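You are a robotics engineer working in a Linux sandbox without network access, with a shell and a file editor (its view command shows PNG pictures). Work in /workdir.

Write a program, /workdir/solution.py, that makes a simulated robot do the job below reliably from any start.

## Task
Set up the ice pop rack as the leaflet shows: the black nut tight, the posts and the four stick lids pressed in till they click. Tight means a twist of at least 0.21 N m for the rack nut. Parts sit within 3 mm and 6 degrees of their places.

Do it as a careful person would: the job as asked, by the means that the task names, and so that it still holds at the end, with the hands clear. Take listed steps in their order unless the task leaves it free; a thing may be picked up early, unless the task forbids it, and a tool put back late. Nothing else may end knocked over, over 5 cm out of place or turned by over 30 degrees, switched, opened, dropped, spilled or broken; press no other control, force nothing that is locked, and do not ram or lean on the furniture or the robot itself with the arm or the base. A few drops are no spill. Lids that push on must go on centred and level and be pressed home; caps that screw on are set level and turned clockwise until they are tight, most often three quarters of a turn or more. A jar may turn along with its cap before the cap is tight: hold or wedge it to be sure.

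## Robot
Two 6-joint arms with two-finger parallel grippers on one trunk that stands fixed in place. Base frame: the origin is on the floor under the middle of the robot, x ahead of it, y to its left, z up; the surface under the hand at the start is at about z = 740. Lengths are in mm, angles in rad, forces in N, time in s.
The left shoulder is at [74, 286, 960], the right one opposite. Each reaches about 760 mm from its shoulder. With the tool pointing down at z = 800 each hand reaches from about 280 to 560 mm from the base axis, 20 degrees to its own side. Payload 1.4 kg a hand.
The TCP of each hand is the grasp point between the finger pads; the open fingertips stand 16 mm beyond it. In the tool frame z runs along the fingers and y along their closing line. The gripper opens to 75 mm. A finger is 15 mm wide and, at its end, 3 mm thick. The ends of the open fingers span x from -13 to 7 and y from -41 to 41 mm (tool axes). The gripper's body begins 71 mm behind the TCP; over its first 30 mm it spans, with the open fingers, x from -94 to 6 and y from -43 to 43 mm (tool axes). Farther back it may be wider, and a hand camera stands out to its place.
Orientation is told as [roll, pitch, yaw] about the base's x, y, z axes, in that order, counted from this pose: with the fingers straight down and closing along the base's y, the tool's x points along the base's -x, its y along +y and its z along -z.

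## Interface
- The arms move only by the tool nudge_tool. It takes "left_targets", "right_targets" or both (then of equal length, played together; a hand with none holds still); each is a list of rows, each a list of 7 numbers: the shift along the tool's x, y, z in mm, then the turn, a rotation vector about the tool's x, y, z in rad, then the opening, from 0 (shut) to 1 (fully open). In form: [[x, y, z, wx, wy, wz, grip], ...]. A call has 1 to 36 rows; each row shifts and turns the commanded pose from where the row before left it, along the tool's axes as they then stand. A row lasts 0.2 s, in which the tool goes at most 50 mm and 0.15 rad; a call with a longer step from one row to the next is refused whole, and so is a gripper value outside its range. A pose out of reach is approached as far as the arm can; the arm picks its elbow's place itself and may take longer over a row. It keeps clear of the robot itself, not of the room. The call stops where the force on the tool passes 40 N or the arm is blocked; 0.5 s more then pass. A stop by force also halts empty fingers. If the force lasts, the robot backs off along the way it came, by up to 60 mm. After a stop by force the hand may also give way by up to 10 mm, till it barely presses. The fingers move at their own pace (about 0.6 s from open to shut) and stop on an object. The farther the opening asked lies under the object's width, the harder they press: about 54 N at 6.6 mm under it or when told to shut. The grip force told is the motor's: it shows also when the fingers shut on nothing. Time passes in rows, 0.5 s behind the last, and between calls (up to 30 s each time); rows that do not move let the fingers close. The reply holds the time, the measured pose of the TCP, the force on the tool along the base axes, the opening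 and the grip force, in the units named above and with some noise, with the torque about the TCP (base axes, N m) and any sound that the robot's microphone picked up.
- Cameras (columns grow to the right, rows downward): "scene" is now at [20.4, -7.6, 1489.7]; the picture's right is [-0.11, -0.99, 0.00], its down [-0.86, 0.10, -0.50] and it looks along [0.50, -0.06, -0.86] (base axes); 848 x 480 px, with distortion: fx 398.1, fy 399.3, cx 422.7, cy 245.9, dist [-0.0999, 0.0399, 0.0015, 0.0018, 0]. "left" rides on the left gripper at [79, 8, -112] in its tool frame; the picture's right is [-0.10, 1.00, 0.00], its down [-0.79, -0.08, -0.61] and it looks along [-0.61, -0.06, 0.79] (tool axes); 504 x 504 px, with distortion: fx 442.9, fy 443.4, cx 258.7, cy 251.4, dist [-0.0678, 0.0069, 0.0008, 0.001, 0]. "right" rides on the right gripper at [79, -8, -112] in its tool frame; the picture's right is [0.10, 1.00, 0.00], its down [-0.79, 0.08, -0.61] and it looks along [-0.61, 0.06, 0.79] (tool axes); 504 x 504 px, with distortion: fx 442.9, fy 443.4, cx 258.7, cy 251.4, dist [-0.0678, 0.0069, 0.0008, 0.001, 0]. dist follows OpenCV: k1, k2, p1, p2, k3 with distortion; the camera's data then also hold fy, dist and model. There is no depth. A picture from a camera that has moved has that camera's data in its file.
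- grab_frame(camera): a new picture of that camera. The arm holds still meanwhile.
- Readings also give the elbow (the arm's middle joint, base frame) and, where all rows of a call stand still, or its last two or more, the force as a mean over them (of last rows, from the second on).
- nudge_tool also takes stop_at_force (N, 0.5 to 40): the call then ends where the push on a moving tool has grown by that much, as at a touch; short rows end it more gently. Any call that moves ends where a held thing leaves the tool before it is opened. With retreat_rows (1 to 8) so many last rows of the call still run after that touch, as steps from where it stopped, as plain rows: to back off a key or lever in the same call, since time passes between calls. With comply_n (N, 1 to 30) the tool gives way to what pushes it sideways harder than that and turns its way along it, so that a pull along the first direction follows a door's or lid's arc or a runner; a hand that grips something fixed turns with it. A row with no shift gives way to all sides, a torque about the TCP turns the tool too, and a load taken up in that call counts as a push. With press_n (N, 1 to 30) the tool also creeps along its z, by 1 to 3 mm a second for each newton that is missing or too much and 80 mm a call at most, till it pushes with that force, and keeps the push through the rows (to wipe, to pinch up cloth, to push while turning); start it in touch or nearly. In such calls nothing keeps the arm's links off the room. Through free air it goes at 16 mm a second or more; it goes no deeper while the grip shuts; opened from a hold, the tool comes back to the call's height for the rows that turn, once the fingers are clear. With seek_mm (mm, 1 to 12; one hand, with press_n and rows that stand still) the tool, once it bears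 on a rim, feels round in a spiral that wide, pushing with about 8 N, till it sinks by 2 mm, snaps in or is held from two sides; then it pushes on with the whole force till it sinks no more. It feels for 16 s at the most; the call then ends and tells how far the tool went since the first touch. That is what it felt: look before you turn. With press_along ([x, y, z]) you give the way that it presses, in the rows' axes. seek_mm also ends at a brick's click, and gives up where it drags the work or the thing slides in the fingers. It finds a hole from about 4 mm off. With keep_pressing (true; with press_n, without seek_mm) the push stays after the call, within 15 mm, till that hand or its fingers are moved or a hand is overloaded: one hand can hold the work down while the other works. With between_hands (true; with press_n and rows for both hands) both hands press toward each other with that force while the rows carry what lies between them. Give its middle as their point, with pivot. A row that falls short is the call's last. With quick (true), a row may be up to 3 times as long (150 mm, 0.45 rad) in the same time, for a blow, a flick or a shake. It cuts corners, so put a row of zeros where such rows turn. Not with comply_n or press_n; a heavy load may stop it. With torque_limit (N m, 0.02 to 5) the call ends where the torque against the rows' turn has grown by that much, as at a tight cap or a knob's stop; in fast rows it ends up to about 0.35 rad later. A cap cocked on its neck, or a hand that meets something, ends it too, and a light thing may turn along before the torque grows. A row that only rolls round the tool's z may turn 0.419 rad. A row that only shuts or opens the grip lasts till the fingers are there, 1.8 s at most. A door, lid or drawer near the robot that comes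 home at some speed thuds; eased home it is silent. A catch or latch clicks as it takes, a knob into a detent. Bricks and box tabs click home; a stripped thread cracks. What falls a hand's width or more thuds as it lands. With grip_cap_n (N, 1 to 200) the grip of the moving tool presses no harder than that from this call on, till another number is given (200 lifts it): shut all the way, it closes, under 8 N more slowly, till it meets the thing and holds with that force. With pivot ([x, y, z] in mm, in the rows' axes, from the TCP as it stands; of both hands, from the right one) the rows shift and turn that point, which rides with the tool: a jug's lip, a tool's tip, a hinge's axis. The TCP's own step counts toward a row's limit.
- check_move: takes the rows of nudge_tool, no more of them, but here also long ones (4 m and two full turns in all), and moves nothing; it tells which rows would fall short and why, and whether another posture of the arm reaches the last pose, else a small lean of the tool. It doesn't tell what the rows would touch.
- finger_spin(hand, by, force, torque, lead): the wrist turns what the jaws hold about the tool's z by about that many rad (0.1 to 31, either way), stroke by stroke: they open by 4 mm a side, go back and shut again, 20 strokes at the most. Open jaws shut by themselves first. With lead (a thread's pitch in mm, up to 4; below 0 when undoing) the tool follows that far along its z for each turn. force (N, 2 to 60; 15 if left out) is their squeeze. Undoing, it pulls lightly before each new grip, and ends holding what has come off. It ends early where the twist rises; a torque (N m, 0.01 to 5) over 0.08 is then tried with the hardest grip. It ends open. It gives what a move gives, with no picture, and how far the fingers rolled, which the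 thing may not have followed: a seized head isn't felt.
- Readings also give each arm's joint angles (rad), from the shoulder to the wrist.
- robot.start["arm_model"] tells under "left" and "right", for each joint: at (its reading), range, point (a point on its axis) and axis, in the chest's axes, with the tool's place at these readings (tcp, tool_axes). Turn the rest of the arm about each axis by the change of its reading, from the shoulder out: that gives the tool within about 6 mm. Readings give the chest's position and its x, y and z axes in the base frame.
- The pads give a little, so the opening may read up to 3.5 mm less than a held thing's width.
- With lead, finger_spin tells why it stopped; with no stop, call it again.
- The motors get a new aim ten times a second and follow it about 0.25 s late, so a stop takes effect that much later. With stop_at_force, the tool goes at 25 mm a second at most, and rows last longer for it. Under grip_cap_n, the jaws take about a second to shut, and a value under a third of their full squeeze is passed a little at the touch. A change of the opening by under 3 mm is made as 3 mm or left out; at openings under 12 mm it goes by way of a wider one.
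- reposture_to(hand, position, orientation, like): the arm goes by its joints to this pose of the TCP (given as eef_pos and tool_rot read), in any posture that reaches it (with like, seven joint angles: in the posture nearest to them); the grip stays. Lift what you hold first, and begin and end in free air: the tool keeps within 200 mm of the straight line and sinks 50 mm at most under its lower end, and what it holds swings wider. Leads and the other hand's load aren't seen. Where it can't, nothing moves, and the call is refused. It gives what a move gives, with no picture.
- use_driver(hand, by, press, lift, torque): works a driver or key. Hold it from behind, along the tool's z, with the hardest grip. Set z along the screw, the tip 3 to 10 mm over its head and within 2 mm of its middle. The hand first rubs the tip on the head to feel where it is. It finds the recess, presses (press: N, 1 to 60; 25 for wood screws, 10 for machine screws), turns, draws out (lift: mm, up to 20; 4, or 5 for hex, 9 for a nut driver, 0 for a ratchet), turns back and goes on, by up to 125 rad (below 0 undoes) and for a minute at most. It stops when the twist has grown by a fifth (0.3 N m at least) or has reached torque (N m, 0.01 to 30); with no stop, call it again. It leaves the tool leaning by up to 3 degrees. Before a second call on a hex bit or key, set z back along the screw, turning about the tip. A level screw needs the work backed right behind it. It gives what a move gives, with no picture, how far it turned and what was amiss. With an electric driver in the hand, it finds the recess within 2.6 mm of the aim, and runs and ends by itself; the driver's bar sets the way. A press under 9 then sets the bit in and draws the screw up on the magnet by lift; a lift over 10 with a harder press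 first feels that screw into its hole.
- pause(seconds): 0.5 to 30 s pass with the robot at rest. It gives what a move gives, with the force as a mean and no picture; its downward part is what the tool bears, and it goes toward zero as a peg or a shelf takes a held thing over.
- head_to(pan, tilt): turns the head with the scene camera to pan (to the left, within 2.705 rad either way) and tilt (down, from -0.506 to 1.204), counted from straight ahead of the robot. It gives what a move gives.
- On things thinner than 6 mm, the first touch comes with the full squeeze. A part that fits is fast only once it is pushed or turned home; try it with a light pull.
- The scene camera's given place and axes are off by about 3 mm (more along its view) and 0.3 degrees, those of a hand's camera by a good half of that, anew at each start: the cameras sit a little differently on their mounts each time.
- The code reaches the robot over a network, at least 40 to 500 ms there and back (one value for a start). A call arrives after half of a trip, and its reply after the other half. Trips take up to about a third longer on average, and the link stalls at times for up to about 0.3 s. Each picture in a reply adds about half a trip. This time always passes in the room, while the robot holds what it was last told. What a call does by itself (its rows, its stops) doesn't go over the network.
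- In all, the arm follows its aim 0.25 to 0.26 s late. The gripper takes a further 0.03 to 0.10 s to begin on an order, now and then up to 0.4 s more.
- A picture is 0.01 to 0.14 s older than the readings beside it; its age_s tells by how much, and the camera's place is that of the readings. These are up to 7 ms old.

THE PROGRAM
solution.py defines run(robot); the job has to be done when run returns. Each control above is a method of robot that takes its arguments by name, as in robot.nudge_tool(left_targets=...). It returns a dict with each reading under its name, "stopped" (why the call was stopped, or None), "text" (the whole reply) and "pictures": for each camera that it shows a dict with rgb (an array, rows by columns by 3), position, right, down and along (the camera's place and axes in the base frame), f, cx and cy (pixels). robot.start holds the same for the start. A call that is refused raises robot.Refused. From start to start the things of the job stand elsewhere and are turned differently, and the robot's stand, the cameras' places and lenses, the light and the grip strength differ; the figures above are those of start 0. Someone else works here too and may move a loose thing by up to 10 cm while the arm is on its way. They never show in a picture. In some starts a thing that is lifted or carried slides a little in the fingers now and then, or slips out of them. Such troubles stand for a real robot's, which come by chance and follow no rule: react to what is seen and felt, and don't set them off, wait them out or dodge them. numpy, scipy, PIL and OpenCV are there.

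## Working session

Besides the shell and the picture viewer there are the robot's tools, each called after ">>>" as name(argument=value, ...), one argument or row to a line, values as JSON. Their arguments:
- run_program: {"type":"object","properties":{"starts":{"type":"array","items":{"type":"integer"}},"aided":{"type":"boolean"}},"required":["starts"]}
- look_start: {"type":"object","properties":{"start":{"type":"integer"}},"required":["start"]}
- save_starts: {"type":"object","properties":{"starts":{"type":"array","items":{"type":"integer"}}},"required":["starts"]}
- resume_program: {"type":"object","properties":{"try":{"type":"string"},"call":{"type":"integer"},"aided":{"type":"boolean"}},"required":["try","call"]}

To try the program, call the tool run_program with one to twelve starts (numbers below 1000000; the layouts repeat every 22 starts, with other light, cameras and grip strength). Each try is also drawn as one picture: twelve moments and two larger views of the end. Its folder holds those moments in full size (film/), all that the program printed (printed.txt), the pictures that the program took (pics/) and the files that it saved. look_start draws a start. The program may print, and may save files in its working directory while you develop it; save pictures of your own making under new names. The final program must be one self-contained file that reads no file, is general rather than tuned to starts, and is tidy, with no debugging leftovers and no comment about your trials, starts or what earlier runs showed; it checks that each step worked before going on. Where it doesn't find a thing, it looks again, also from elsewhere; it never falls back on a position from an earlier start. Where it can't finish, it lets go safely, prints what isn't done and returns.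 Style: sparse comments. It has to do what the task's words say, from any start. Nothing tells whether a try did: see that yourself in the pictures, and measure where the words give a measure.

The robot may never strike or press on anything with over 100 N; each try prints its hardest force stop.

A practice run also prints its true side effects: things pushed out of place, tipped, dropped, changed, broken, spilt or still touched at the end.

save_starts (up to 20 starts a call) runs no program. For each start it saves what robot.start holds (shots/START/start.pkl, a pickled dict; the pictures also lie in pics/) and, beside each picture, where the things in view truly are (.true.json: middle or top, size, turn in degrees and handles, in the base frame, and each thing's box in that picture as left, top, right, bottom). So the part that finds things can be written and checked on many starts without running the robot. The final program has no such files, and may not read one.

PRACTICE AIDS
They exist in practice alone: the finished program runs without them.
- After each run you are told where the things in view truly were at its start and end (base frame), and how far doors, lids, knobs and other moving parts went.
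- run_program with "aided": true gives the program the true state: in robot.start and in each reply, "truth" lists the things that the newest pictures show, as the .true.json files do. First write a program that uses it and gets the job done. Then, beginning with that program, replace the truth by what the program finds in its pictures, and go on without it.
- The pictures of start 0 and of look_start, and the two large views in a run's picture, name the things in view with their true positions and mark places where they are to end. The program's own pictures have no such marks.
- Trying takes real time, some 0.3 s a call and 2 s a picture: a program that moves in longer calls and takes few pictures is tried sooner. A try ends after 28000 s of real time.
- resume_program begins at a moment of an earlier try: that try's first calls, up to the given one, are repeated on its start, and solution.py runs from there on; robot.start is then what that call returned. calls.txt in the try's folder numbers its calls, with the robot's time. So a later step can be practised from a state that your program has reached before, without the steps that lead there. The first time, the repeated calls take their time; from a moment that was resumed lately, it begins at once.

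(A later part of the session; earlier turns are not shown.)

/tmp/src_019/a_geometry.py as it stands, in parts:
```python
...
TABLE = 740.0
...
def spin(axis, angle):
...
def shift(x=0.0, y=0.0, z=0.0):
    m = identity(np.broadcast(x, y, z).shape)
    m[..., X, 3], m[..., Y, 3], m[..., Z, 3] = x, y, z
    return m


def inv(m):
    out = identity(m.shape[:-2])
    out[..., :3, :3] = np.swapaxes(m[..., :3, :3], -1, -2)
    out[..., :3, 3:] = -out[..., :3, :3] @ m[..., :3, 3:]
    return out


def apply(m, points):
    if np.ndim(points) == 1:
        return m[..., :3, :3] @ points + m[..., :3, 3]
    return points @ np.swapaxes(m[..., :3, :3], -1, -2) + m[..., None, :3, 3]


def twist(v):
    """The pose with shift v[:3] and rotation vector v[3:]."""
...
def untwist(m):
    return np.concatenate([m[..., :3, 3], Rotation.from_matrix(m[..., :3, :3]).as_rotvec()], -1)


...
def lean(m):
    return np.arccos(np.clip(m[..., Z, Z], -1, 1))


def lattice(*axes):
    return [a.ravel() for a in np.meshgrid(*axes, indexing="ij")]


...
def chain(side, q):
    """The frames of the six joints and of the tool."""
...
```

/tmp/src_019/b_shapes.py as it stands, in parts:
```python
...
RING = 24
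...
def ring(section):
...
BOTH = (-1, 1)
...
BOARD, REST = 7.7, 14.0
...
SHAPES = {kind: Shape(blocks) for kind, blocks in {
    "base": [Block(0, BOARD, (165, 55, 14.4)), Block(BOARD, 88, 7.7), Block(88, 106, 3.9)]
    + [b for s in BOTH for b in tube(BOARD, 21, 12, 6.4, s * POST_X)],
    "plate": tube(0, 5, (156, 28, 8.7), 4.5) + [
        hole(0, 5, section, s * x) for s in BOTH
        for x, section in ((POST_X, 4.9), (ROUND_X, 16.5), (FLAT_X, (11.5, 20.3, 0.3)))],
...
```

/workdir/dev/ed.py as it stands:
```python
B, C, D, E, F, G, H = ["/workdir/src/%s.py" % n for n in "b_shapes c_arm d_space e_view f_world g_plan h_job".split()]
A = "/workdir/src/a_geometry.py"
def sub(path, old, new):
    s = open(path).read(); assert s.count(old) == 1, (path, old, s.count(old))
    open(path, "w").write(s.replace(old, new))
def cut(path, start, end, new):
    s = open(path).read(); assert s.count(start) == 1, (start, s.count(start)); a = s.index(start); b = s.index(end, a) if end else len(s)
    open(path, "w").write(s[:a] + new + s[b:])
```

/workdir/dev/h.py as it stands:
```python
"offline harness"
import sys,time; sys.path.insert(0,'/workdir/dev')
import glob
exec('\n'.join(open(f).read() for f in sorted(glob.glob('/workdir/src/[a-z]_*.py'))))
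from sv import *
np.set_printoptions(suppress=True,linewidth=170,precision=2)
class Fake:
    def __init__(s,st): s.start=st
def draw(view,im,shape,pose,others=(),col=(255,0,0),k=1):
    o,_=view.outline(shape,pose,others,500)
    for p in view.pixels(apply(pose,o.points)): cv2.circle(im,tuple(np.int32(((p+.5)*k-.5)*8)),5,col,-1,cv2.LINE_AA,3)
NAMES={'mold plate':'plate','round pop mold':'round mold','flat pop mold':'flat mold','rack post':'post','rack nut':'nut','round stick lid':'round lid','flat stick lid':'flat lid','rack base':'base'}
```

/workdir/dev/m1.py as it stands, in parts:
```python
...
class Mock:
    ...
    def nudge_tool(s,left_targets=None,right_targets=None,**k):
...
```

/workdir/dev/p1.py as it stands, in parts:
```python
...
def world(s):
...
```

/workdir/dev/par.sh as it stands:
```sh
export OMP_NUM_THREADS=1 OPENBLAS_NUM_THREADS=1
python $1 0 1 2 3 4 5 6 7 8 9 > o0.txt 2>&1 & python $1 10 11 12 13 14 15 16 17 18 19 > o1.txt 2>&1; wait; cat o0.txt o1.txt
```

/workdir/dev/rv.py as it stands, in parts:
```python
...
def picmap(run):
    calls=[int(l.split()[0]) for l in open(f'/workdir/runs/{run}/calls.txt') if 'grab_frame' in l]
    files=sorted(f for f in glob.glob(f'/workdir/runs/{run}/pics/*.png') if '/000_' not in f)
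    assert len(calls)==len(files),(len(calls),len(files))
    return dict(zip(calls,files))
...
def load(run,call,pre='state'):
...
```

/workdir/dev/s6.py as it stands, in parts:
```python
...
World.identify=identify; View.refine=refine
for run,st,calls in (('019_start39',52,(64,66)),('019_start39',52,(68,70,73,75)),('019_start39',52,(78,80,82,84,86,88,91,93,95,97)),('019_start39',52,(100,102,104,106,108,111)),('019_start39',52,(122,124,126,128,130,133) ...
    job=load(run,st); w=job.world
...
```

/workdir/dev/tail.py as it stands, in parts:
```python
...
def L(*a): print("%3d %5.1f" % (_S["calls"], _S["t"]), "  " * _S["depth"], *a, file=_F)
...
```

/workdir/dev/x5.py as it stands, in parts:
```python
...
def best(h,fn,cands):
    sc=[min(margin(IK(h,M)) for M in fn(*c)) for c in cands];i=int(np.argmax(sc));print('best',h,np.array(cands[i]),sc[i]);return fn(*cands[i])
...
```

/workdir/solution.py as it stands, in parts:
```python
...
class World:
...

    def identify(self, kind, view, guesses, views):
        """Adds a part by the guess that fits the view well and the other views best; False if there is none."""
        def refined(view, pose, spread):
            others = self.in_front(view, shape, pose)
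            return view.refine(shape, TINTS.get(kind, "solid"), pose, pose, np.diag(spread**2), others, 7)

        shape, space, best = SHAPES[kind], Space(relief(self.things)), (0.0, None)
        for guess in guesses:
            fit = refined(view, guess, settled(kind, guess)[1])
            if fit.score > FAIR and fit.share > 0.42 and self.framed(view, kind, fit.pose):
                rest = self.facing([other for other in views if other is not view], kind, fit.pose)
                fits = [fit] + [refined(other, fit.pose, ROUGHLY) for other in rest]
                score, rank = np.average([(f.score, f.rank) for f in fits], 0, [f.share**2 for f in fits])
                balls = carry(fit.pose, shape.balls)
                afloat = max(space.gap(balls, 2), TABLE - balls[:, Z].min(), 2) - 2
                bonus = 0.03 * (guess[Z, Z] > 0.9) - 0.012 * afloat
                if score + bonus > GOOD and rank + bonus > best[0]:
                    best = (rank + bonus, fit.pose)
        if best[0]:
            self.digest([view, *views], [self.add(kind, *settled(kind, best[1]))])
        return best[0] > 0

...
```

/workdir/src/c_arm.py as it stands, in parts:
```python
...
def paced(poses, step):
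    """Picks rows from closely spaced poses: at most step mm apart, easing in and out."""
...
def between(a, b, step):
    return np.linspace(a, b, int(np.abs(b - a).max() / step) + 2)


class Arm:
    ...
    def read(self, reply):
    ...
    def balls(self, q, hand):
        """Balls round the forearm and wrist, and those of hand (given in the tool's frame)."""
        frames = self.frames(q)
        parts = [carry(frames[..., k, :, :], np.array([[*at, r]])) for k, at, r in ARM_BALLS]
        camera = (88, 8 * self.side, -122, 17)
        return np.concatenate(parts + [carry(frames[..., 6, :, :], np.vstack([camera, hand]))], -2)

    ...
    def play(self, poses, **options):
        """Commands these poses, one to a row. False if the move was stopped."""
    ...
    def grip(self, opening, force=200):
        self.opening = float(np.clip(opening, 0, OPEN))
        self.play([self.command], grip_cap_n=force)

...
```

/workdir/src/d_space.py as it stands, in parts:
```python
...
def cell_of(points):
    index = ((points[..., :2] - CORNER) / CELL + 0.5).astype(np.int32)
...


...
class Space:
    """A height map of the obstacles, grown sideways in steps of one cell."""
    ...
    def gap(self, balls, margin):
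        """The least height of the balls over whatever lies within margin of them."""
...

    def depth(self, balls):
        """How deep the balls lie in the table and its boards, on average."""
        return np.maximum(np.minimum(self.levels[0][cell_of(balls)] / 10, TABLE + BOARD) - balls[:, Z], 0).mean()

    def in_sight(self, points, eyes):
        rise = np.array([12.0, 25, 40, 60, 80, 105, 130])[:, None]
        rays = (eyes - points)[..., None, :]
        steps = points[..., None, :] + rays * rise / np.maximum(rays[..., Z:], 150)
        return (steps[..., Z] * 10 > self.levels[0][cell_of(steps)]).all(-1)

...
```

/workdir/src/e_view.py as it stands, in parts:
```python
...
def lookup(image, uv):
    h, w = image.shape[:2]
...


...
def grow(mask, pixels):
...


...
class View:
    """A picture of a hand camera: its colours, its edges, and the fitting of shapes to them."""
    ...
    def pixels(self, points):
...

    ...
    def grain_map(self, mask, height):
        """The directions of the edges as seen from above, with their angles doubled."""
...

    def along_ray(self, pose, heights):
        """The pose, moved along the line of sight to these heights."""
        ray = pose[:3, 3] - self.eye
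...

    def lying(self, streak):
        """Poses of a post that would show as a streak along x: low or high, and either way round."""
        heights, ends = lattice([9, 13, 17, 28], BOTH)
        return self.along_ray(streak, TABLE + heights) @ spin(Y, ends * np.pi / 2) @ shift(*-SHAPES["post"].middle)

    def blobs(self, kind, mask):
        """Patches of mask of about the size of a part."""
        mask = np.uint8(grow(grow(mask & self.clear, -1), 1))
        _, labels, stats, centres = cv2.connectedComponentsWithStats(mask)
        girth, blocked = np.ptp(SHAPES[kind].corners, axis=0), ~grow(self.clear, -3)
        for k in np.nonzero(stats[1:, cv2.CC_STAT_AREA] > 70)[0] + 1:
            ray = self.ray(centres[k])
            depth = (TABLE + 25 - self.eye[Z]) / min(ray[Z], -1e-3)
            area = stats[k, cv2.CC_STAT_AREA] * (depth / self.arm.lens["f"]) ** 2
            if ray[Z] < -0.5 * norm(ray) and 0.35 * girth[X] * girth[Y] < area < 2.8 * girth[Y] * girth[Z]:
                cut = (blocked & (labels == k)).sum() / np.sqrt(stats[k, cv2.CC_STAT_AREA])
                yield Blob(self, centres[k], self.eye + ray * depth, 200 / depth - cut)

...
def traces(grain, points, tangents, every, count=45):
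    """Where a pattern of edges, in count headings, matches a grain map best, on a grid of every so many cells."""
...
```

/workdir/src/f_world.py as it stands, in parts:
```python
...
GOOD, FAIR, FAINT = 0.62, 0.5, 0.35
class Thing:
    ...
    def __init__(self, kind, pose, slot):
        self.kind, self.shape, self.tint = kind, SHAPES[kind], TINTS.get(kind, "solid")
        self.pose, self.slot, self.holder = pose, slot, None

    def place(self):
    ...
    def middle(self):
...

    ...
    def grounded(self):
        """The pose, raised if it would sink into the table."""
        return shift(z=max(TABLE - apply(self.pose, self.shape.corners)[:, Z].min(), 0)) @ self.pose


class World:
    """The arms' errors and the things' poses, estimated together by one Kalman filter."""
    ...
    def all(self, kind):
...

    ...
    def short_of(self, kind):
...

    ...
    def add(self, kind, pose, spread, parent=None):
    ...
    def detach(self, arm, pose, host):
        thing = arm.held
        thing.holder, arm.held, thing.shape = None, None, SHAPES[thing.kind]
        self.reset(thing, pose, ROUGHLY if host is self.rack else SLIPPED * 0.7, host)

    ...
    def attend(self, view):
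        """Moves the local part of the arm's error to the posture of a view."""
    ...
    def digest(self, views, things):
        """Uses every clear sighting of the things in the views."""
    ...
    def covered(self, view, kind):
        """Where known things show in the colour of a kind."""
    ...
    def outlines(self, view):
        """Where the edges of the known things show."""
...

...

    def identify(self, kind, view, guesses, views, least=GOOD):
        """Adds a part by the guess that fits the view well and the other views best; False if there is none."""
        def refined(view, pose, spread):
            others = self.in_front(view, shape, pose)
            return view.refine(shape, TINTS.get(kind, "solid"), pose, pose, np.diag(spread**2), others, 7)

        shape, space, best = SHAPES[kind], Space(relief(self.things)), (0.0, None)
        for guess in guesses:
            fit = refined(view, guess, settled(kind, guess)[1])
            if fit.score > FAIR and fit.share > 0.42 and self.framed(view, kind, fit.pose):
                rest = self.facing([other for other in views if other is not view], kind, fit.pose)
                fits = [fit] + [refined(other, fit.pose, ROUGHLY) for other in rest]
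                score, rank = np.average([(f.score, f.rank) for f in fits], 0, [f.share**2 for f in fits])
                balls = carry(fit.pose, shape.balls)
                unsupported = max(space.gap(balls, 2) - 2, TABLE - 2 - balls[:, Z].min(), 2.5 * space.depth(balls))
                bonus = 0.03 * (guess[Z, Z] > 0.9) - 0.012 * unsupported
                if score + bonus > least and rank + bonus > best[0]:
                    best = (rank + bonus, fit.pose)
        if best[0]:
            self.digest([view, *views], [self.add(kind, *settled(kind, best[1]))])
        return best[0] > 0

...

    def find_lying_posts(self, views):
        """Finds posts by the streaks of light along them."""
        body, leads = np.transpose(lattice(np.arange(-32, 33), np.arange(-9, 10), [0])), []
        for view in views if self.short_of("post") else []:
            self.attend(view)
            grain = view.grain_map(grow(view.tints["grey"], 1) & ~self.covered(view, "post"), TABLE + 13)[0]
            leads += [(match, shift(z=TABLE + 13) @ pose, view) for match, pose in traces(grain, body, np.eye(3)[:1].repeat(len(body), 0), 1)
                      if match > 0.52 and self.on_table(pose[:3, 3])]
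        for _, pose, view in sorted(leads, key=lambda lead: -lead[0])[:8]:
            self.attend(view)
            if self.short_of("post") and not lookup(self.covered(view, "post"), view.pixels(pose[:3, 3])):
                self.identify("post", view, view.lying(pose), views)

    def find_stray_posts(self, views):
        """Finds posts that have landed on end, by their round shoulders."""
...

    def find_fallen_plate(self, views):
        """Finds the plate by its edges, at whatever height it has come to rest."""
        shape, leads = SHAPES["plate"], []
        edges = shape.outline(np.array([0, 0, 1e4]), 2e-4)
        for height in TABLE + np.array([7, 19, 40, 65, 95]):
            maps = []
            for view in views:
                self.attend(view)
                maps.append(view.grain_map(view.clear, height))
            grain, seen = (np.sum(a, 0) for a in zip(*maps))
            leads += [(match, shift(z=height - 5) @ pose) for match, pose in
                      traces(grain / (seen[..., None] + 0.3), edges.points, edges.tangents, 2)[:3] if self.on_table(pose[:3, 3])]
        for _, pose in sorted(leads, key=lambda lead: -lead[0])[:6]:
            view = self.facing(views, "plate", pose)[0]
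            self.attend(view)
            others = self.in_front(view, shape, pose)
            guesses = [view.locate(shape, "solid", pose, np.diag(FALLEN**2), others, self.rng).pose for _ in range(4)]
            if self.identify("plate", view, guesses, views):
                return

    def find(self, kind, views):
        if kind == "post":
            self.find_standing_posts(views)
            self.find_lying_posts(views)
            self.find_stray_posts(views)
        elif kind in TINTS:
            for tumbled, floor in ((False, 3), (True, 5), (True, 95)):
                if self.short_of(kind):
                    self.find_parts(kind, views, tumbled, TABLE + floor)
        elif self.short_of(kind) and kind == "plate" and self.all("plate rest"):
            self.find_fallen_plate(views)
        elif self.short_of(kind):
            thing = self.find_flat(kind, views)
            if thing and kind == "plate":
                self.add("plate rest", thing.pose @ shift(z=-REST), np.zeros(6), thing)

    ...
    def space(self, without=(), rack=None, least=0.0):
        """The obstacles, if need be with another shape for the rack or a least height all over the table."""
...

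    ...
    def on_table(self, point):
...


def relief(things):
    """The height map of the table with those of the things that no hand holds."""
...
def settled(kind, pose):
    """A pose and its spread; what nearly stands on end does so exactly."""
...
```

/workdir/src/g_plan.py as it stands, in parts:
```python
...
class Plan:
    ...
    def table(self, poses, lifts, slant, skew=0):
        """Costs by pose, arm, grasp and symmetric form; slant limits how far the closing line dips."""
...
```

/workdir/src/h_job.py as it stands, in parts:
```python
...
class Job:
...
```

View /tmp/m.png

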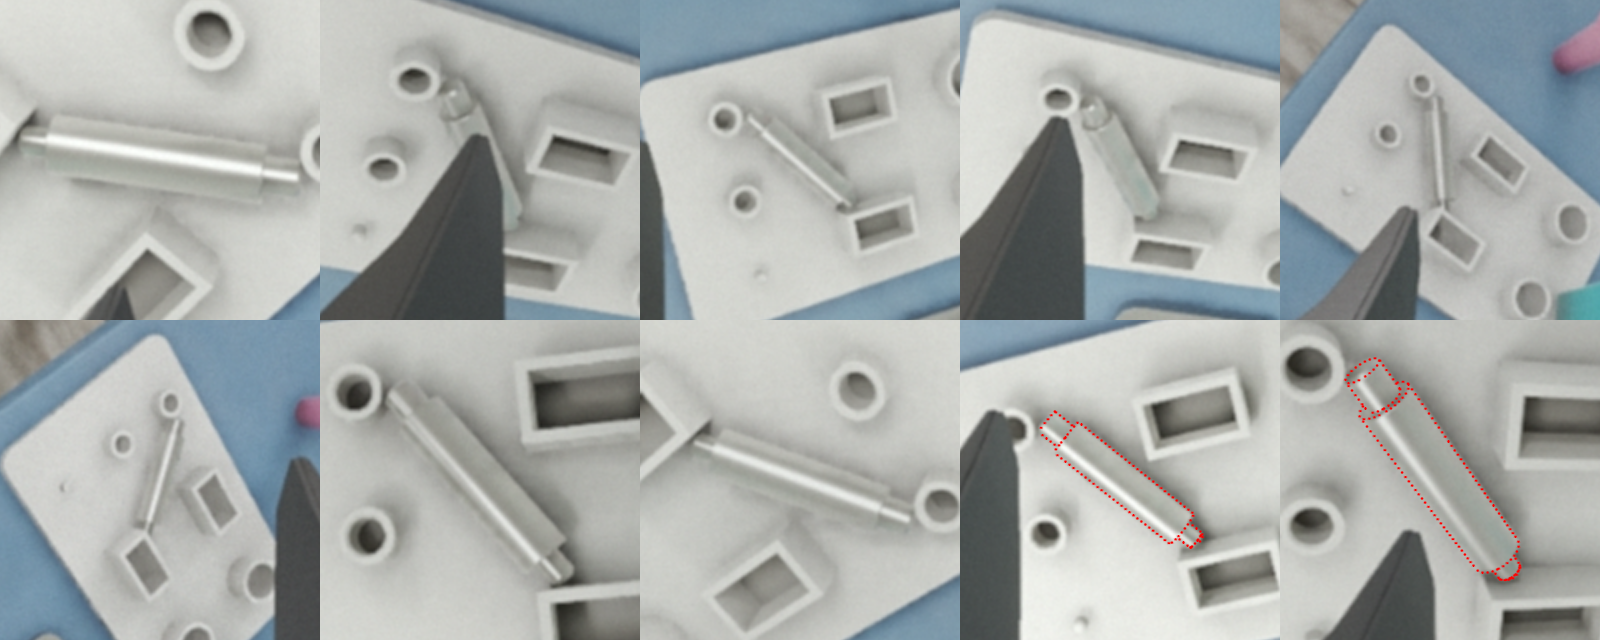

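```bash
cd /workdir/dev; cat > /tmp/e1.py <<'E'
from ed import *
cut(F, "    def find_lying_posts(self", "    def find_fallen_plate(self", '''    def find_loose_posts(self, views):
        """Finds lying posts by the streaks of light along them, and upright ones by their round shoulders."""
        body = np.transpose(lattice(np.arange(-32, 33), np.arange(-9, 10), [0]))
        circle = np.c_[ring(8.8), np.zeros(RING)]
        for guesses, height, points, tangents, count, least in (
                (View.lying, TABLE + 13, body, np.tile([1, 0, 0], (len(body), 1)), 45, 0.48),
                (View.on_end, TABLE + 82, circle, np.cross(circle, [0, 0, 1]), 1, 0.4)):
            leads = []
            for view in views if self.short_of("post") else []:
                self.attend(view)
                grain = view.grain_map(grow(view.tints["grey"], 2) & ~self.outlines(view), height)[0]
                leads += [(match, shift(z=height) @ pose, view) for match, pose in traces(grain, points, tangents, 1, count)
                          if match > least and self.on_table(pose[:3, 3])]
            for _, pose, view in sorted(leads, key=lambda lead: -lead[0])[:6]:
                self.attend(view)
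                if self.short_of("post") and not lookup(self.covered(view, "post"), view.pixels(pose[:3, 3])):
                    self.identify("post", view, guesses(view, pose), views)

''')
sub(F, '''            self.find_lying_posts(views)
            self.find_stray_posts(views)
''', '''            self.find_loose_posts(views)
''')
sub(F, "    def identify(self, kind, view, guesses, views, least=GOOD):", "    def identify(self, kind, view, guesses, views):")
sub(F, "                if score + bonus > least and", "                if score + bonus > (FAIR + 0.03 if kind == \"post\" else GOOD) and")
sub(E, '''    def blobs(self''', '''    def on_end(self, shoulder):
        """Poses of an upright post that would show its shoulder there: on the table or on a board."""
        return self.along_ray(shoulder, TABLE + np.array([78, 78 + BOARD])) @ shift(z=-78)

    def blobs(self''')
E
PYTHONPATH=. python /tmp/e1.py; cat > s7.py <<'E'
from rv import *
SETS=[('019_start26',109,c) for c in ((123,125),(127,134),(137,160),(189,191),(219,221))]+[('019_start39',52,c) for c in ((64,66),(68,75),(78,97),(100,119),(122,141),(143,145))]+[('016_start4',26,c) for c in ((77,80),(83,90),(103,105),(107,114))]+[('016_start6',26,c) for c in ((45,48),(50,57),(60,79))]
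_id=World.identify; _ref=View.refine
def refine(self,*a):
    f=_ref(self,*a); LOG.append(f.score); return f
LOG=[]
def identify(self,kind,view,guesses,views,*a):
    LOG.clear(); r=_id(self,kind,view,guesses,views,*a)
    if not r: print('        rejected',view.call,apply(guesses[0],SHAPES['post'].middle).round(),'l%.0f best %.2f'%(np.degrees(lean(guesses[0])),max(LOG)))
    return r
World.identify=identify; View.refine=refine
for run,st,calls in SETS[int(sys.argv[1])::2]:
    job=load(run,st); w=job.world; pm=picmap(run); calls=[c for c in pm if calls[0]<=c<=calls[-1]]
    w.things=[t for t in w.things if t.kind!='post']; w.lost['post']=0
    vs=[view(job,run,c) for c in calls]; w.digest(vs,w.things); w.short_of=lambda k: True
    t0=time.time(); print(run,calls); w.find('post',vs); print('   %.1fs'%(time.time()-t0))
    for t in w.all('post'): print('     FOUND',t.middle(),t.pose[:3,Z],[round(float(v.used.get(t,0)),2) for v in vs])
E
export OMP_NUM_THREADS=1; python s7.py 0 > o0.txt 2>&1 & python s7.py 1 > o1.txt 2>&1; wait; cat o0.txt o1.txt
```

```text
019_start26 [123, 125]
        rejected 125 [756. 200. 749.] l90 best 0.46
   4.6s
     FOUND [375.35 344.8  754.93] [ 0.62 -0.78 -0.01] [0.6, 0.51]
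019_start26 [137, 139, 141, 143, 145, 147, 149, 152, 154, 156, 158, 160]
        rejected 152 [374. 357. 749.] l90 best 0.86
        rejected 137 [759.  -2. 749.] l90 best 0.67
        rejected 149 [790. 150. 749.] l90 best 0.47
        rejected 137 [749. -38. 784.] l0 best 0.21
        rejected 147 [497. 297. 784.] l0 best 0.30
        rejected 160 [ 557. -577.  784.] l0 best 0.08
   25.6s
     FOUND [374.65 337.48 750.56] [ 0.61 -0.79 -0.  ] [0.0, 0.0, 0.0, 0.0, 0.0, 0.0, 0.8, 0.65, 0.0, 0.0, 0.0, 0.0]
019_start26 [219, 221]
        rejected 219 [488. 382. 784.] l0 best 0.47
        rejected 221 [458. 391. 784.] l0 best 0.24
        rejected 219 [490. 314. 784.] l0 best 0.28
   4.8s
     FOUND [375.6  345.04 755.91] [ 0.62 -0.79 -0.  ] [0.68, 0.68]
019_start39 [68, 70, 73, 75]
        rejected 73 [169.  90. 784.] l0 best 0.24
        rejected 70 [426. 330. 784.] l0 best 0.26
   8.1s
019_start39 [100, 102, 104, 106, 108, 111, 113, 115, 117, 119]
        rejected 113 [ 674. -257.  749.] l90 best 0.48
        rejected 111 [684.  83. 749.] l90 best 0.42
        rejected 108 [ 640. -113.  749.] l90 best 0.57
        rejected 100 [636.   2. 749.] l90 best 0.50
        rejected 108 [ 637. -143.  749.] l90 best 0.56
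        rejected 108 [ 635. -194.  749.] l90 best 0.66
        rejected 106 [306. 399. 784.] l0 best 0.52
        rejected 111 [657.  53. 784.] l0 best 0.33
        rejected 108 [ 635. -116.  784.] l0 best 0.23
   24.0s
019_start39 [143, 145]
   3.8s
016_start4 [83, 85, 88, 90]
        rejected 90 [757. 213. 749.] l90 best 0.47
        rejected 90 [768. 150. 784.] l0 best 0.42
        rejected 85 [481. 283. 784.] l0 best 0.30
        rejected 88 [480. 104. 784.] l0 best 0.19
   9.4s
     FOUND [546.02 127.47 749.21] [ 0.29 -0.96 -0.01] [0.65, 0.66, 0.6, 0.0]
016_start4 [107, 109, 111, 114]
        rejected 107 [751. -41. 784.] l0 best 0.21
        rejected 107 [764.  12. 784.] l0 best 0.12
        rejected 107 [731.  98. 784.] l0 best 0.13
   9.9s
     FOUND [560.55 130.61 752.66] [ 0.26 -0.96  0.03] [0.7, 0.62, 0.66, 0.6]
     FOUND [499.99 144.84 755.81] [0.42 0.9  0.08] [0.65, 0.57, 0.57, 0.0]
016_start6 [50, 52, 55, 57]
        rejected 55 [692. 144. 749.] l90 best 0.53
        rejected 57 [698. 186. 749.] l90 best 0.38
        rejected 52 [462. 331. 784.] l0 best 0.37
   8.4s
     FOUND [301.51 342.64 793.5 ] [0. 0. 1.] [0.0, 0.0, 0.0, 0.0]
019_start26 [127, 129, 132, 134]
        rejected 132 [756. 221. 749.] l90 best 0.45
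        rejected 129 [262. 443. 749.] l90 best 0.40
        rejected 134 [286. 663. 784.] l0 best 0.11
        rejected 132 [537. 675. 784.] l0 best 0.09
   9.7s
     FOUND [368.55 347.02 751.77] [ 0.61 -0.79  0.01] [0.53, 0.67, 0.66, 0.79]
019_start26 [189, 191]
        rejected 189 [479. 363. 784.] l0 best 0.29
   4.9s
     FOUND [373.64 344.11 751.63] [ 0.62 -0.79 -0.02] [0.63, 0.66]
019_start39 [64, 66]
        rejected 64 [636.  48. 749.] l90 best 0.69
   4.6s
     FOUND [305.95 399.22 788.42] [-0. -0.  1.] [0.59, 0.6]
019_start39 [78, 80, 82, 84, 86, 88, 91, 93, 95, 97]
        rejected 88 [676.  60. 749.] l90 best 0.39
        rejected 86 [ 620. -210.  749.] l90 best 0.65
        rejected 86 [ 622. -172.  749.] l90 best 0.71
        rejected 88 [645.   2. 749.] l90 best 0.46
        rejected 78 [ 628. -123.  784.] l0 best 0.23
        rejected 82 [283. 463. 784.] l0 best 0.16
   24.0s
     FOUND [305.64 400.89 789.79] [-0. -0.  1.] [0.0, 0.68, 0.0, 0.0, 0.0, 0.0, 0.0, 0.0, 0.0, 0.0]
019_start39 [122, 124, 126, 128, 130, 133, 135, 137, 139, 141]
        rejected 128 [642.  60. 749.] l90 best 0.75
        rejected 122 [158. -89. 749.] l90 best 0.40
        rejected 122 [ 624. -205.  749.] l90 best 0.65
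        rejected 122 [ 626. -162.  749.] l90 best 0.74
        rejected 122 [646. 110. 749.] l90 best 0.56
        rejected 124 [ 624. -146.  784.] l0 best 0.50
        rejected 122 [ 619. -137.  784.] l0 best 0.22
        rejected 122 [ 682. -107.  784.] l0 best 0.19
        rejected 124 [ 629. -201.  784.] l0 best 0.11
   24.0s
     FOUND [656.49 117.01 749.93] [ 0.16  0.98 -0.09] [0.54, 0.0, 0.0, 0.0, 0.51, 0.0, 0.0, 0.0, 0.0, 0.0]
     FOUND [306.24 397.26 789.45] [-0. -0.  1.] [0.0, 0.0, 0.62, 0.0, 0.0, 0.58, 0.0, 0.0, 0.0, 0.0]
016_start4 [77, 80]
   4.3s
     FOUND [544.57 127.2  751.34] [ 0.3  -0.95 -0.02] [0.68, 0.0]
016_start4 [103, 105]
        rejected 105 [764. 155. 749.] l90 best 0.43
        rejected 105 [792. 147. 749.] l90 best 0.61
   5.9s
     FOUND [560.48 131.15 748.47] [ 0.23 -0.97 -0.01] [0.66, 0.73]
     FOUND [501.11 146.45 752.92] [-0.44 -0.9   0.  ] [0.74, 0.67]
016_start6 [45, 48]
        rejected 45 [449. 276. 784.] l0 best 0.28
        rejected 45 [319. 312. 784.] l0 best 0.35
   4.8s
     FOUND [348.48 184.18 748.25] [-0.2  -0.97 -0.11] [0.68, 0.7]
016_start6 [60, 62, 64, 66, 68, 70, 72, 75, 77, 79]
        rejected 77 [ 655. -115.  749.] l90 best 0.61
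        rejected 60 [658. -60. 749.] l90 best 0.76
        rejected 68 [684. 140. 749.] l90 best 0.41
        rejected 60 [648. -60. 784.] l0 best 0.25
        rejected 62 [648. -52. 784.] l0 best 0.24
        rejected 62 [706. -16. 784.] l0 best 0.20
        rejected 72 [ 587. -617.  784.] l0 best 0.15
        rejected 70 [448. 331. 784.] l0 best 0.34
        rejected 60 [ 638. -113.  784.] l0 best 0.07
   22.9s
     FOUND [301.23 341.99 793.49] [ 0. -0.  1.] [0.0, 0.0, 0.0, 0.0, 0.0, 0.0, 0.0, 0.0, 0.0, 0.0]
     FOUND [347.71 185.9  752.46] [0.2  0.97 0.16] [0.0, 0.0, 0.67, 0.0, 0.0, 0.0, 0.0, 0.51, 0.0, 0.0]
```

```bash
cd /workdir/dev; cat > /tmp/e1.py <<'E'
from ed import *
sub(F, '''                    self.identify("post", view, guesses(view, pose), views)
''', '''                    floor = space.floor(pose[:3, 3])
                    self.identify("post", view, guesses(view, pose, floor), views, FAIR if floor > TABLE else GOOD)
''')
sub(F, '''        circle = np.c_[ring(8.8), np.zeros(RING)]
''', '''        circle, space = np.c_[ring(8.8), np.zeros(RING)], Space(relief(self.things))
''')
sub(F, "    def identify(self, kind, view, guesses, views):", "    def identify(self, kind, view, guesses, views, least=GOOD):")
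sub(F, "(FAIR + 0.03 if kind == \"post\" else GOOD)", "least")
sub(F, '''                unsupported = max(space.gap(balls, 2) - 2, TABLE - 2 - balls[:, Z].min(), 2.5 * space.depth(balls))
''', '''                sunk = 2.5 * np.maximum(space.floor(balls) - balls[:, Z], 0).mean()
                unsupported = max(space.gap(balls, 2) - 2, TABLE - 2 - balls[:, Z].min(), sunk)
''')
cut(D, "    def depth(self, balls):", "    def in_sight(", '''    def floor(self, points):
        """The height of the table, or of the board on it, under points."""
        return np.minimum(self.levels[0][cell_of(points)] / 10, TABLE + BOARD)

''')
cut(E, "    def lying(self, streak):", "    def blobs(", '''    def lying(self, streak, floor):
        """Poses of a post that would show as a streak along x: low or high, and either way round."""
        heights, ends = lattice([9, 13, 20], BOTH)
        return self.along_ray(streak, floor + heights) @ spin(Y, ends * np.pi / 2) @ shift(*-SHAPES["post"].middle)

    def on_end(self, shoulder, floor):
        """The pose of an upright post that would show its shoulder there."""
        return self.along_ray(shoulder, np.array([floor + 78])) @ shift(z=-78)

''')
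E
PYTHONPATH=. python /tmp/e1.py; export OMP_NUM_THREADS=1; python s7.py 0 > o0.txt 2>&1 & python s7.py 1 > o1.txt 2>&1; wait; cat o0.txt o1.txt | grep -v rejected
```

```text
019_start26 [123, 125]
   4.5s
     FOUND [373.47 344.48 759.03] [ 0.64 -0.77 -0.08] [0.6, 0.0]
019_start26 [137, 139, 141, 143, 145, 147, 149, 152, 154, 156, 158, 160]
   24.6s
     FOUND [370.76 338.63 756.02] [ 0.61 -0.79  0.  ] [0.0, 0.0, 0.0, 0.0, 0.0, 0.0, 0.72, 0.62, 0.57, 0.0, 0.0, 0.0]
019_start26 [219, 221]
   4.8s
     FOUND [375.58 345.38 756.82] [ 0.62 -0.79 -0.02] [0.7, 0.66]
019_start39 [68, 70, 73, 75]
   8.3s
019_start39 [100, 102, 104, 106, 108, 111, 113, 115, 117, 119]
   19.5s
     FOUND [305.07 400.02 789.66] [-0. -0.  1.] [0.0, 0.0, 0.0, 0.52, 0.0, 0.0, 0.0, 0.0, 0.0, 0.0]
019_start39 [143, 145]
   4.6s
016_start4 [83, 85, 88, 90]
   10.2s
     FOUND [546.02 127.47 749.21] [ 0.29 -0.96 -0.01] [0.65, 0.66, 0.6, 0.0]
016_start4 [107, 109, 111, 114]
   8.6s
     FOUND [560.56 130.62 752.67] [ 0.26 -0.96  0.03] [0.7, 0.62, 0.66, 0.6]
     FOUND [499.87 144.79 755.97] [0.43 0.9  0.08] [0.65, 0.57, 0.57, 0.0]
016_start6 [50, 52, 55, 57]
   8.0s
     FOUND [301.51 342.64 793.5 ] [0. 0. 1.] [0.0, 0.0, 0.0, 0.0]
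019_start26 [127, 129, 132, 134]
   8.7s
     FOUND [372.18 344.9  753.16] [ 0.61 -0.79  0.01] [0.0, 0.7, 0.65, 0.67]
019_start26 [189, 191]
   6.1s
     FOUND [373.62 343.92 753.13] [ 0.62 -0.79 -0.02] [0.64, 0.64]
019_start39 [64, 66]
   4.6s
     FOUND [305.95 399.22 788.42] [-0. -0.  1.] [0.59, 0.6]
019_start39 [78, 80, 82, 84, 86, 88, 91, 93, 95, 97]
   22.0s
     FOUND [305.64 400.89 789.79] [-0. -0.  1.] [0.0, 0.68, 0.0, 0.0, 0.0, 0.0, 0.0, 0.0, 0.0, 0.0]
019_start39 [122, 124, 126, 128, 130, 133, 135, 137, 139, 141]
   20.2s
     FOUND [305.69 399.48 789.45] [-0. -0.  1.] [0.0, 0.0, 0.62, 0.0, 0.0, 0.58, 0.0, 0.0, 0.0, 0.0]
016_start4 [77, 80]
   4.1s
     FOUND [544.57 127.2  751.34] [ 0.3  -0.95 -0.02] [0.68, 0.0]
016_start4 [103, 105]
   5.6s
     FOUND [560.75 131.02 751.35] [ 0.24 -0.97 -0.03] [0.58, 0.71]
     FOUND [502.07 144.36 755.38] [-0.38 -0.92 -0.02] [0.55, 0.56]
016_start6 [45, 48]
   4.4s
     FOUND [348.48 184.18 748.25] [-0.2  -0.97 -0.11] [0.68, 0.7]
016_start6 [60, 62, 64, 66, 68, 70, 72, 75, 77, 79]
   21.6s
     FOUND [301.35 342.65 793.49] [ 0. -0.  1.] [0.0, 0.0, 0.0, 0.0, 0.0, 0.0, 0.0, 0.0, 0.0, 0.0]
```

```bash
cd /workdir/dev; cat > /tmp/e1.py <<'E'
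from ed import *
sub(F, "        self.pose, self.slot, self.holder = pose, slot, None\n", "        self.pose, self.slot, self.holder, self.floor = pose, slot, None, TABLE\n")
sub(F, '''        """The pose, raised if it would sink into the table."""
        return shift(z=max(TABLE - apply''', '''        """The pose, raised if it would sink into what it lies on."""
        return shift(z=max(self.floor - apply''')
sub(F, "        thing.holder, arm.held, thing.shape = None, None, SHAPES[thing.kind]\n", "        thing.holder, arm.held, thing.shape, thing.floor = None, None, SHAPES[thing.kind], TABLE\n")
sub(F, '''            self.digest([view, *views], [self.add(kind, *settled(kind, best[1]))])
''', '''            thing = self.add(kind, *settled(kind, best[1]))
            self.digest([view, *views], [thing])
            thing.floor = space.floor(apply(thing.pose, shape.corners)).min()
''')
E
PYTHONPATH=. python /tmp/e1.py; cat > drops.py <<'E'

# ================= development only: lets go of parts on the way, to practise the recovery =================
_travel = Arm.travel
_D = dict(rng=None, seen=set())
def travel(self, route):
    if _D["rng"] is None: _D["rng"] = np.random.default_rng(int(abs(self.robot.start["left_eef_pos"][0]) * 1000 + abs(self.robot.start["right_eef_pos"][1]) * 77))
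    R, key = _D["rng"], self.held and (self.held.kind, _D.get("n"))
    if not self.held or key in _D["seen"] or "put" not in [f.name for f in traceback.extract_stack()]: return _travel(self, route)
    _D["seen"].add(key)
    if R.random() > ODDS[self.held.kind]: return _travel(self, route)
    legs = [chain(self.side, between(a, b, 0.004))[:, 6] for a, b in zip([self.q, *route], route)]
    legs[0] = legs[0] @ twist(np.linspace(1, 0, len(legs[0]))[:, None] * untwist(inv(legs[0][0]) @ self.command))
    poses = [pose for leg in legs for pose in paced(leg, 42)]
    k = int(R.integers(1, len(poses))); first = max(k - 30, 0)
    if first: self.play(poses[:first])
    goals = np.array(poses[first:k + 2]); steps = untwist(inv(np.array([self.command, *goals[:-1]])) @ goals)
    wide = min(self.width + 22, 75) / 75
    self.read(self.robot.nudge_tool(**{self.name + "_targets": [[*s, wide if first + i >= k else 0.0] for i, s in enumerate(steps.tolist())]}))
    self.command = goals[-1]; L("## FORCED DROP", self.held.kind, "row", k, "of", len(poses), self.held.middle(), self.heard)
    self.grip(0); self.stopped = "forced drop"
    return False
Arm.travel = travel
_install2 = Job.install
def install(self, kind):
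    _D["n"] = len(self.world.seated); _install2(self, kind)
Job.install = install
ODDS = {"post": 0.6, "plate": 0.6, "nut": 0.7, "round mold": 0.45, "flat mold": 0.45, "round lid": 0.45, "flat lid": 0.45}
E
cat build.sh; time sh par.sh m1.py
```

```text
cd /workdir; cat src/[a-z]_*.py $@ > solution.py; python -c "import solution" ; wc -l solution.py; date
0 rss 154 cpu 41 sim 765 calls 345 looks 69 post R30, post L0, plate R25, nut R10, rmold L20, rmold L40, fmold R60, fmold L70, rlid R90, rlid R10, rlid R130, rlid R80, rlid L20, flid R110, flid R80, flid R20, flid R120, flid R80, flid R10
1 rss 157 cpu 28 sim 797 calls 361 looks 71 post L50, post R0, post L0, plate L25, nut L20, rmold R20, rmold L20, fmold L40, fmold L30, rlid R60, rlid R10, rlid R100, rlid R60, rlid L20, flid R90, flid R80, flid R30, flid R130, flid R80, flid R10
2 rss 161 cpu 23 sim 723 calls 321 looks 63 post L50, post R0, post L0, plate R25, nut L20, rmold R20, rmold R20, fmold L40, fmold L30, rlid R10, rlid R70, rlid R10, flid R70, flid R20, flid R140, flid R80, flid R10
3 rss 173 cpu 27 sim 771 calls 335 looks 66 flid L110, post L30, post L0, plate L25, nut L20, rmold R10, rmold L10, fmold L10, fmold L30, rlid R60, rlid L10, rlid R70, rlid R60, rlid R10, flid L80, flid R20, flid R70, flid R20
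4 rss 173 cpu 27 sim 799 calls 373 looks 68 flid R50, flid R~150, post L30, post L0, plate L25, nut L20, rmold L30, rmold L20, fmold L30, fmold R30, rlid L80, rlid R20, rlid R60, rlid R80, rlid L20, flid L50, flid L20, flid R80, flid R20
5 rss 184 cpu 27 sim 852 calls 392 looks 72 post L60, post R0, post L10, plate R42, nut L40, rmold L50, rmold L50, fmold R40, fmold L50, rlid R60, rlid R60, rlid R30, rlid R150, rlid L80, rlid R20, flid R60, flid R40, flid R80, flid R80, flid R20
6 rss 184 cpu 35 sim 840 calls 385 looks 74 fmold L70, post L30, post L0, rlid R120, plate L25, nut L10, rmold R20, rmold L20, fmold L40, fmold L60, rlid R80, rlid R10, rlid L100, rlid L60, rlid L10, flid R80, flid R40, flid L10, flid R60, flid R80, flid R10
7 rss 188 cpu 31 sim 779 calls 345 looks 68 flid R80, post L50, post R0, post L0, plate L25, nut R0, rmold L20, rmold L30, fmold L40, fmold L40, rlid R80, rlid R10, rlid R90, rlid R60, rlid R10, flid R20, flid R~80, flid R80, flid R10
8 rss 188 cpu 27 sim 832 calls 390 looks 72 post L50, post R0, post L0, rlid R70, plate R33, nut L20, rmold R20, rmold L20, fmold L50, fmold L30, rlid R60, rlid R20, rlid R90, rlid L20, flid R80, flid L80, flid L20, flid R90, flid R80, flid R20
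9 rss 188 cpu 29 sim 746 calls 329 looks 65 flid R100, post R0, post L0, plate R25, nut R0, rmold R10, rmold R40, fmold L50, fmold L20, rlid R60, rlid R10, rlid R80, rlid R10, flid R80, flid R10, flid R90, flid R80, flid R10
10 rss 154 cpu 36 sim 752 calls 335 looks 65 post L10, post L0, plate L25, nut L0, rmold L10, rmold L80, fmold L20, fmold L10, rlid L60, rlid R10, rlid R90, rlid L10, flid R70, flid R50, flid L10, flid R140, flid R80, flid R10
11 rss 166 cpu 25 sim 725 calls 318 looks 63 post L30, post L0, plate L25, nut L20, rmold L20, rmold L10, fmold L30, fmold L10, rlid R70, rlid R10, rlid R110, rlid R60, rlid R10, flid R80, flid R20, flid R60, flid R10
12 rss 166 cpu 33 sim 826 calls 372 looks 75 post R30, post L0, rlid R60, plate R17, nut R10, rmold R20, rmold L50, fmold L40, fmold R30, fmold L30, rlid R60, rlid R10, rlid R110, rlid R80, rlid R10, flid R140, flid L80, flid R20, flid R100, flid R80, flid R10
13 rss 171 cpu 34 sim 830 calls 362 looks 71 post R10, post L0, rlid R90, plate L25, nut R50, rmold R10, rmold L40, fmold R10, fmold L100, fmold R40, rlid R60, rlid R10, rlid R70, rlid R10, flid R100, flid R80, flid R10, flid L150, flid L80, flid R10
14 rss 177 cpu 33 sim 744 calls 330 looks 65 post R30, post L0, plate L25, nut R40, rmold R0, rmold R0, fmold L40, fmold L0, rlid R110, rlid R60, rlid R10, rlid R110, rlid R60, rlid R10, flid R80, flid R10, flid R80, flid R10
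15 rss 177 cpu 21 sim 800 calls 374 looks 68 post L30, post L0, flid R60, plate R25, nut L50, rmold L30, rmold L20, fmold L40, fmold L30, rlid R90, rlid R20, rlid R120, rlid R80, rlid L20, flid R50, flid L20, flid L70, flid L80, flid R20
16 rss 182 cpu 31 sim 802 calls 361 looks 70 post L10, post L0, plate L25, nut L10, rmold L20, rmold L20, fmold R20, fmold L10, rlid R90, rlid L20, rlid R100, rlid R60, rlid L10, flid R100, flid R80, flid L20, flid L150, flid R80, flid R10
17 rss 182 cpu 29 sim 773 calls 344 looks 68 post L10, post L0, rlid R70, plate L25, nut L0, rmold L10, rmold L0, fmold L20, fmold L40, rlid R20, rlid R40, rlid R10, flid R110, flid R80, flid R40, flid L10, flid R150, flid R80, flid R10
18 rss 185 cpu 32 sim 771 calls 342 looks 68 post R30, post L0, plate L25, nut R20, rmold L40, rmold L120, rmold L60, fmold R20, fmold R0, rlid R60, rlid R10, rlid R80, rlid R10, flid R110, flid R80, flid R20, flid R120, flid R80, flid R10
19 rss 185 cpu 32 sim 818 calls 370 looks 74 fmold R40, post R50, post R0, post L0, plate R17, nut L20, rmold R30, rmold L20, fmold R30, fmold L40, rlid R60, rlid R60, rlid R20, rlid R80, rlid R10, flid R100, flid R80, flid R20, flid R110, flid R80, flid R10
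real	5m6.181s
user	9m50.226s
sys	0m3.832s
```

```bash
cd /workdir; sh dev/build.sh dev/tail.py dev/drops.py
```

```text
2482 solution.py
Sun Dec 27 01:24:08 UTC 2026
```

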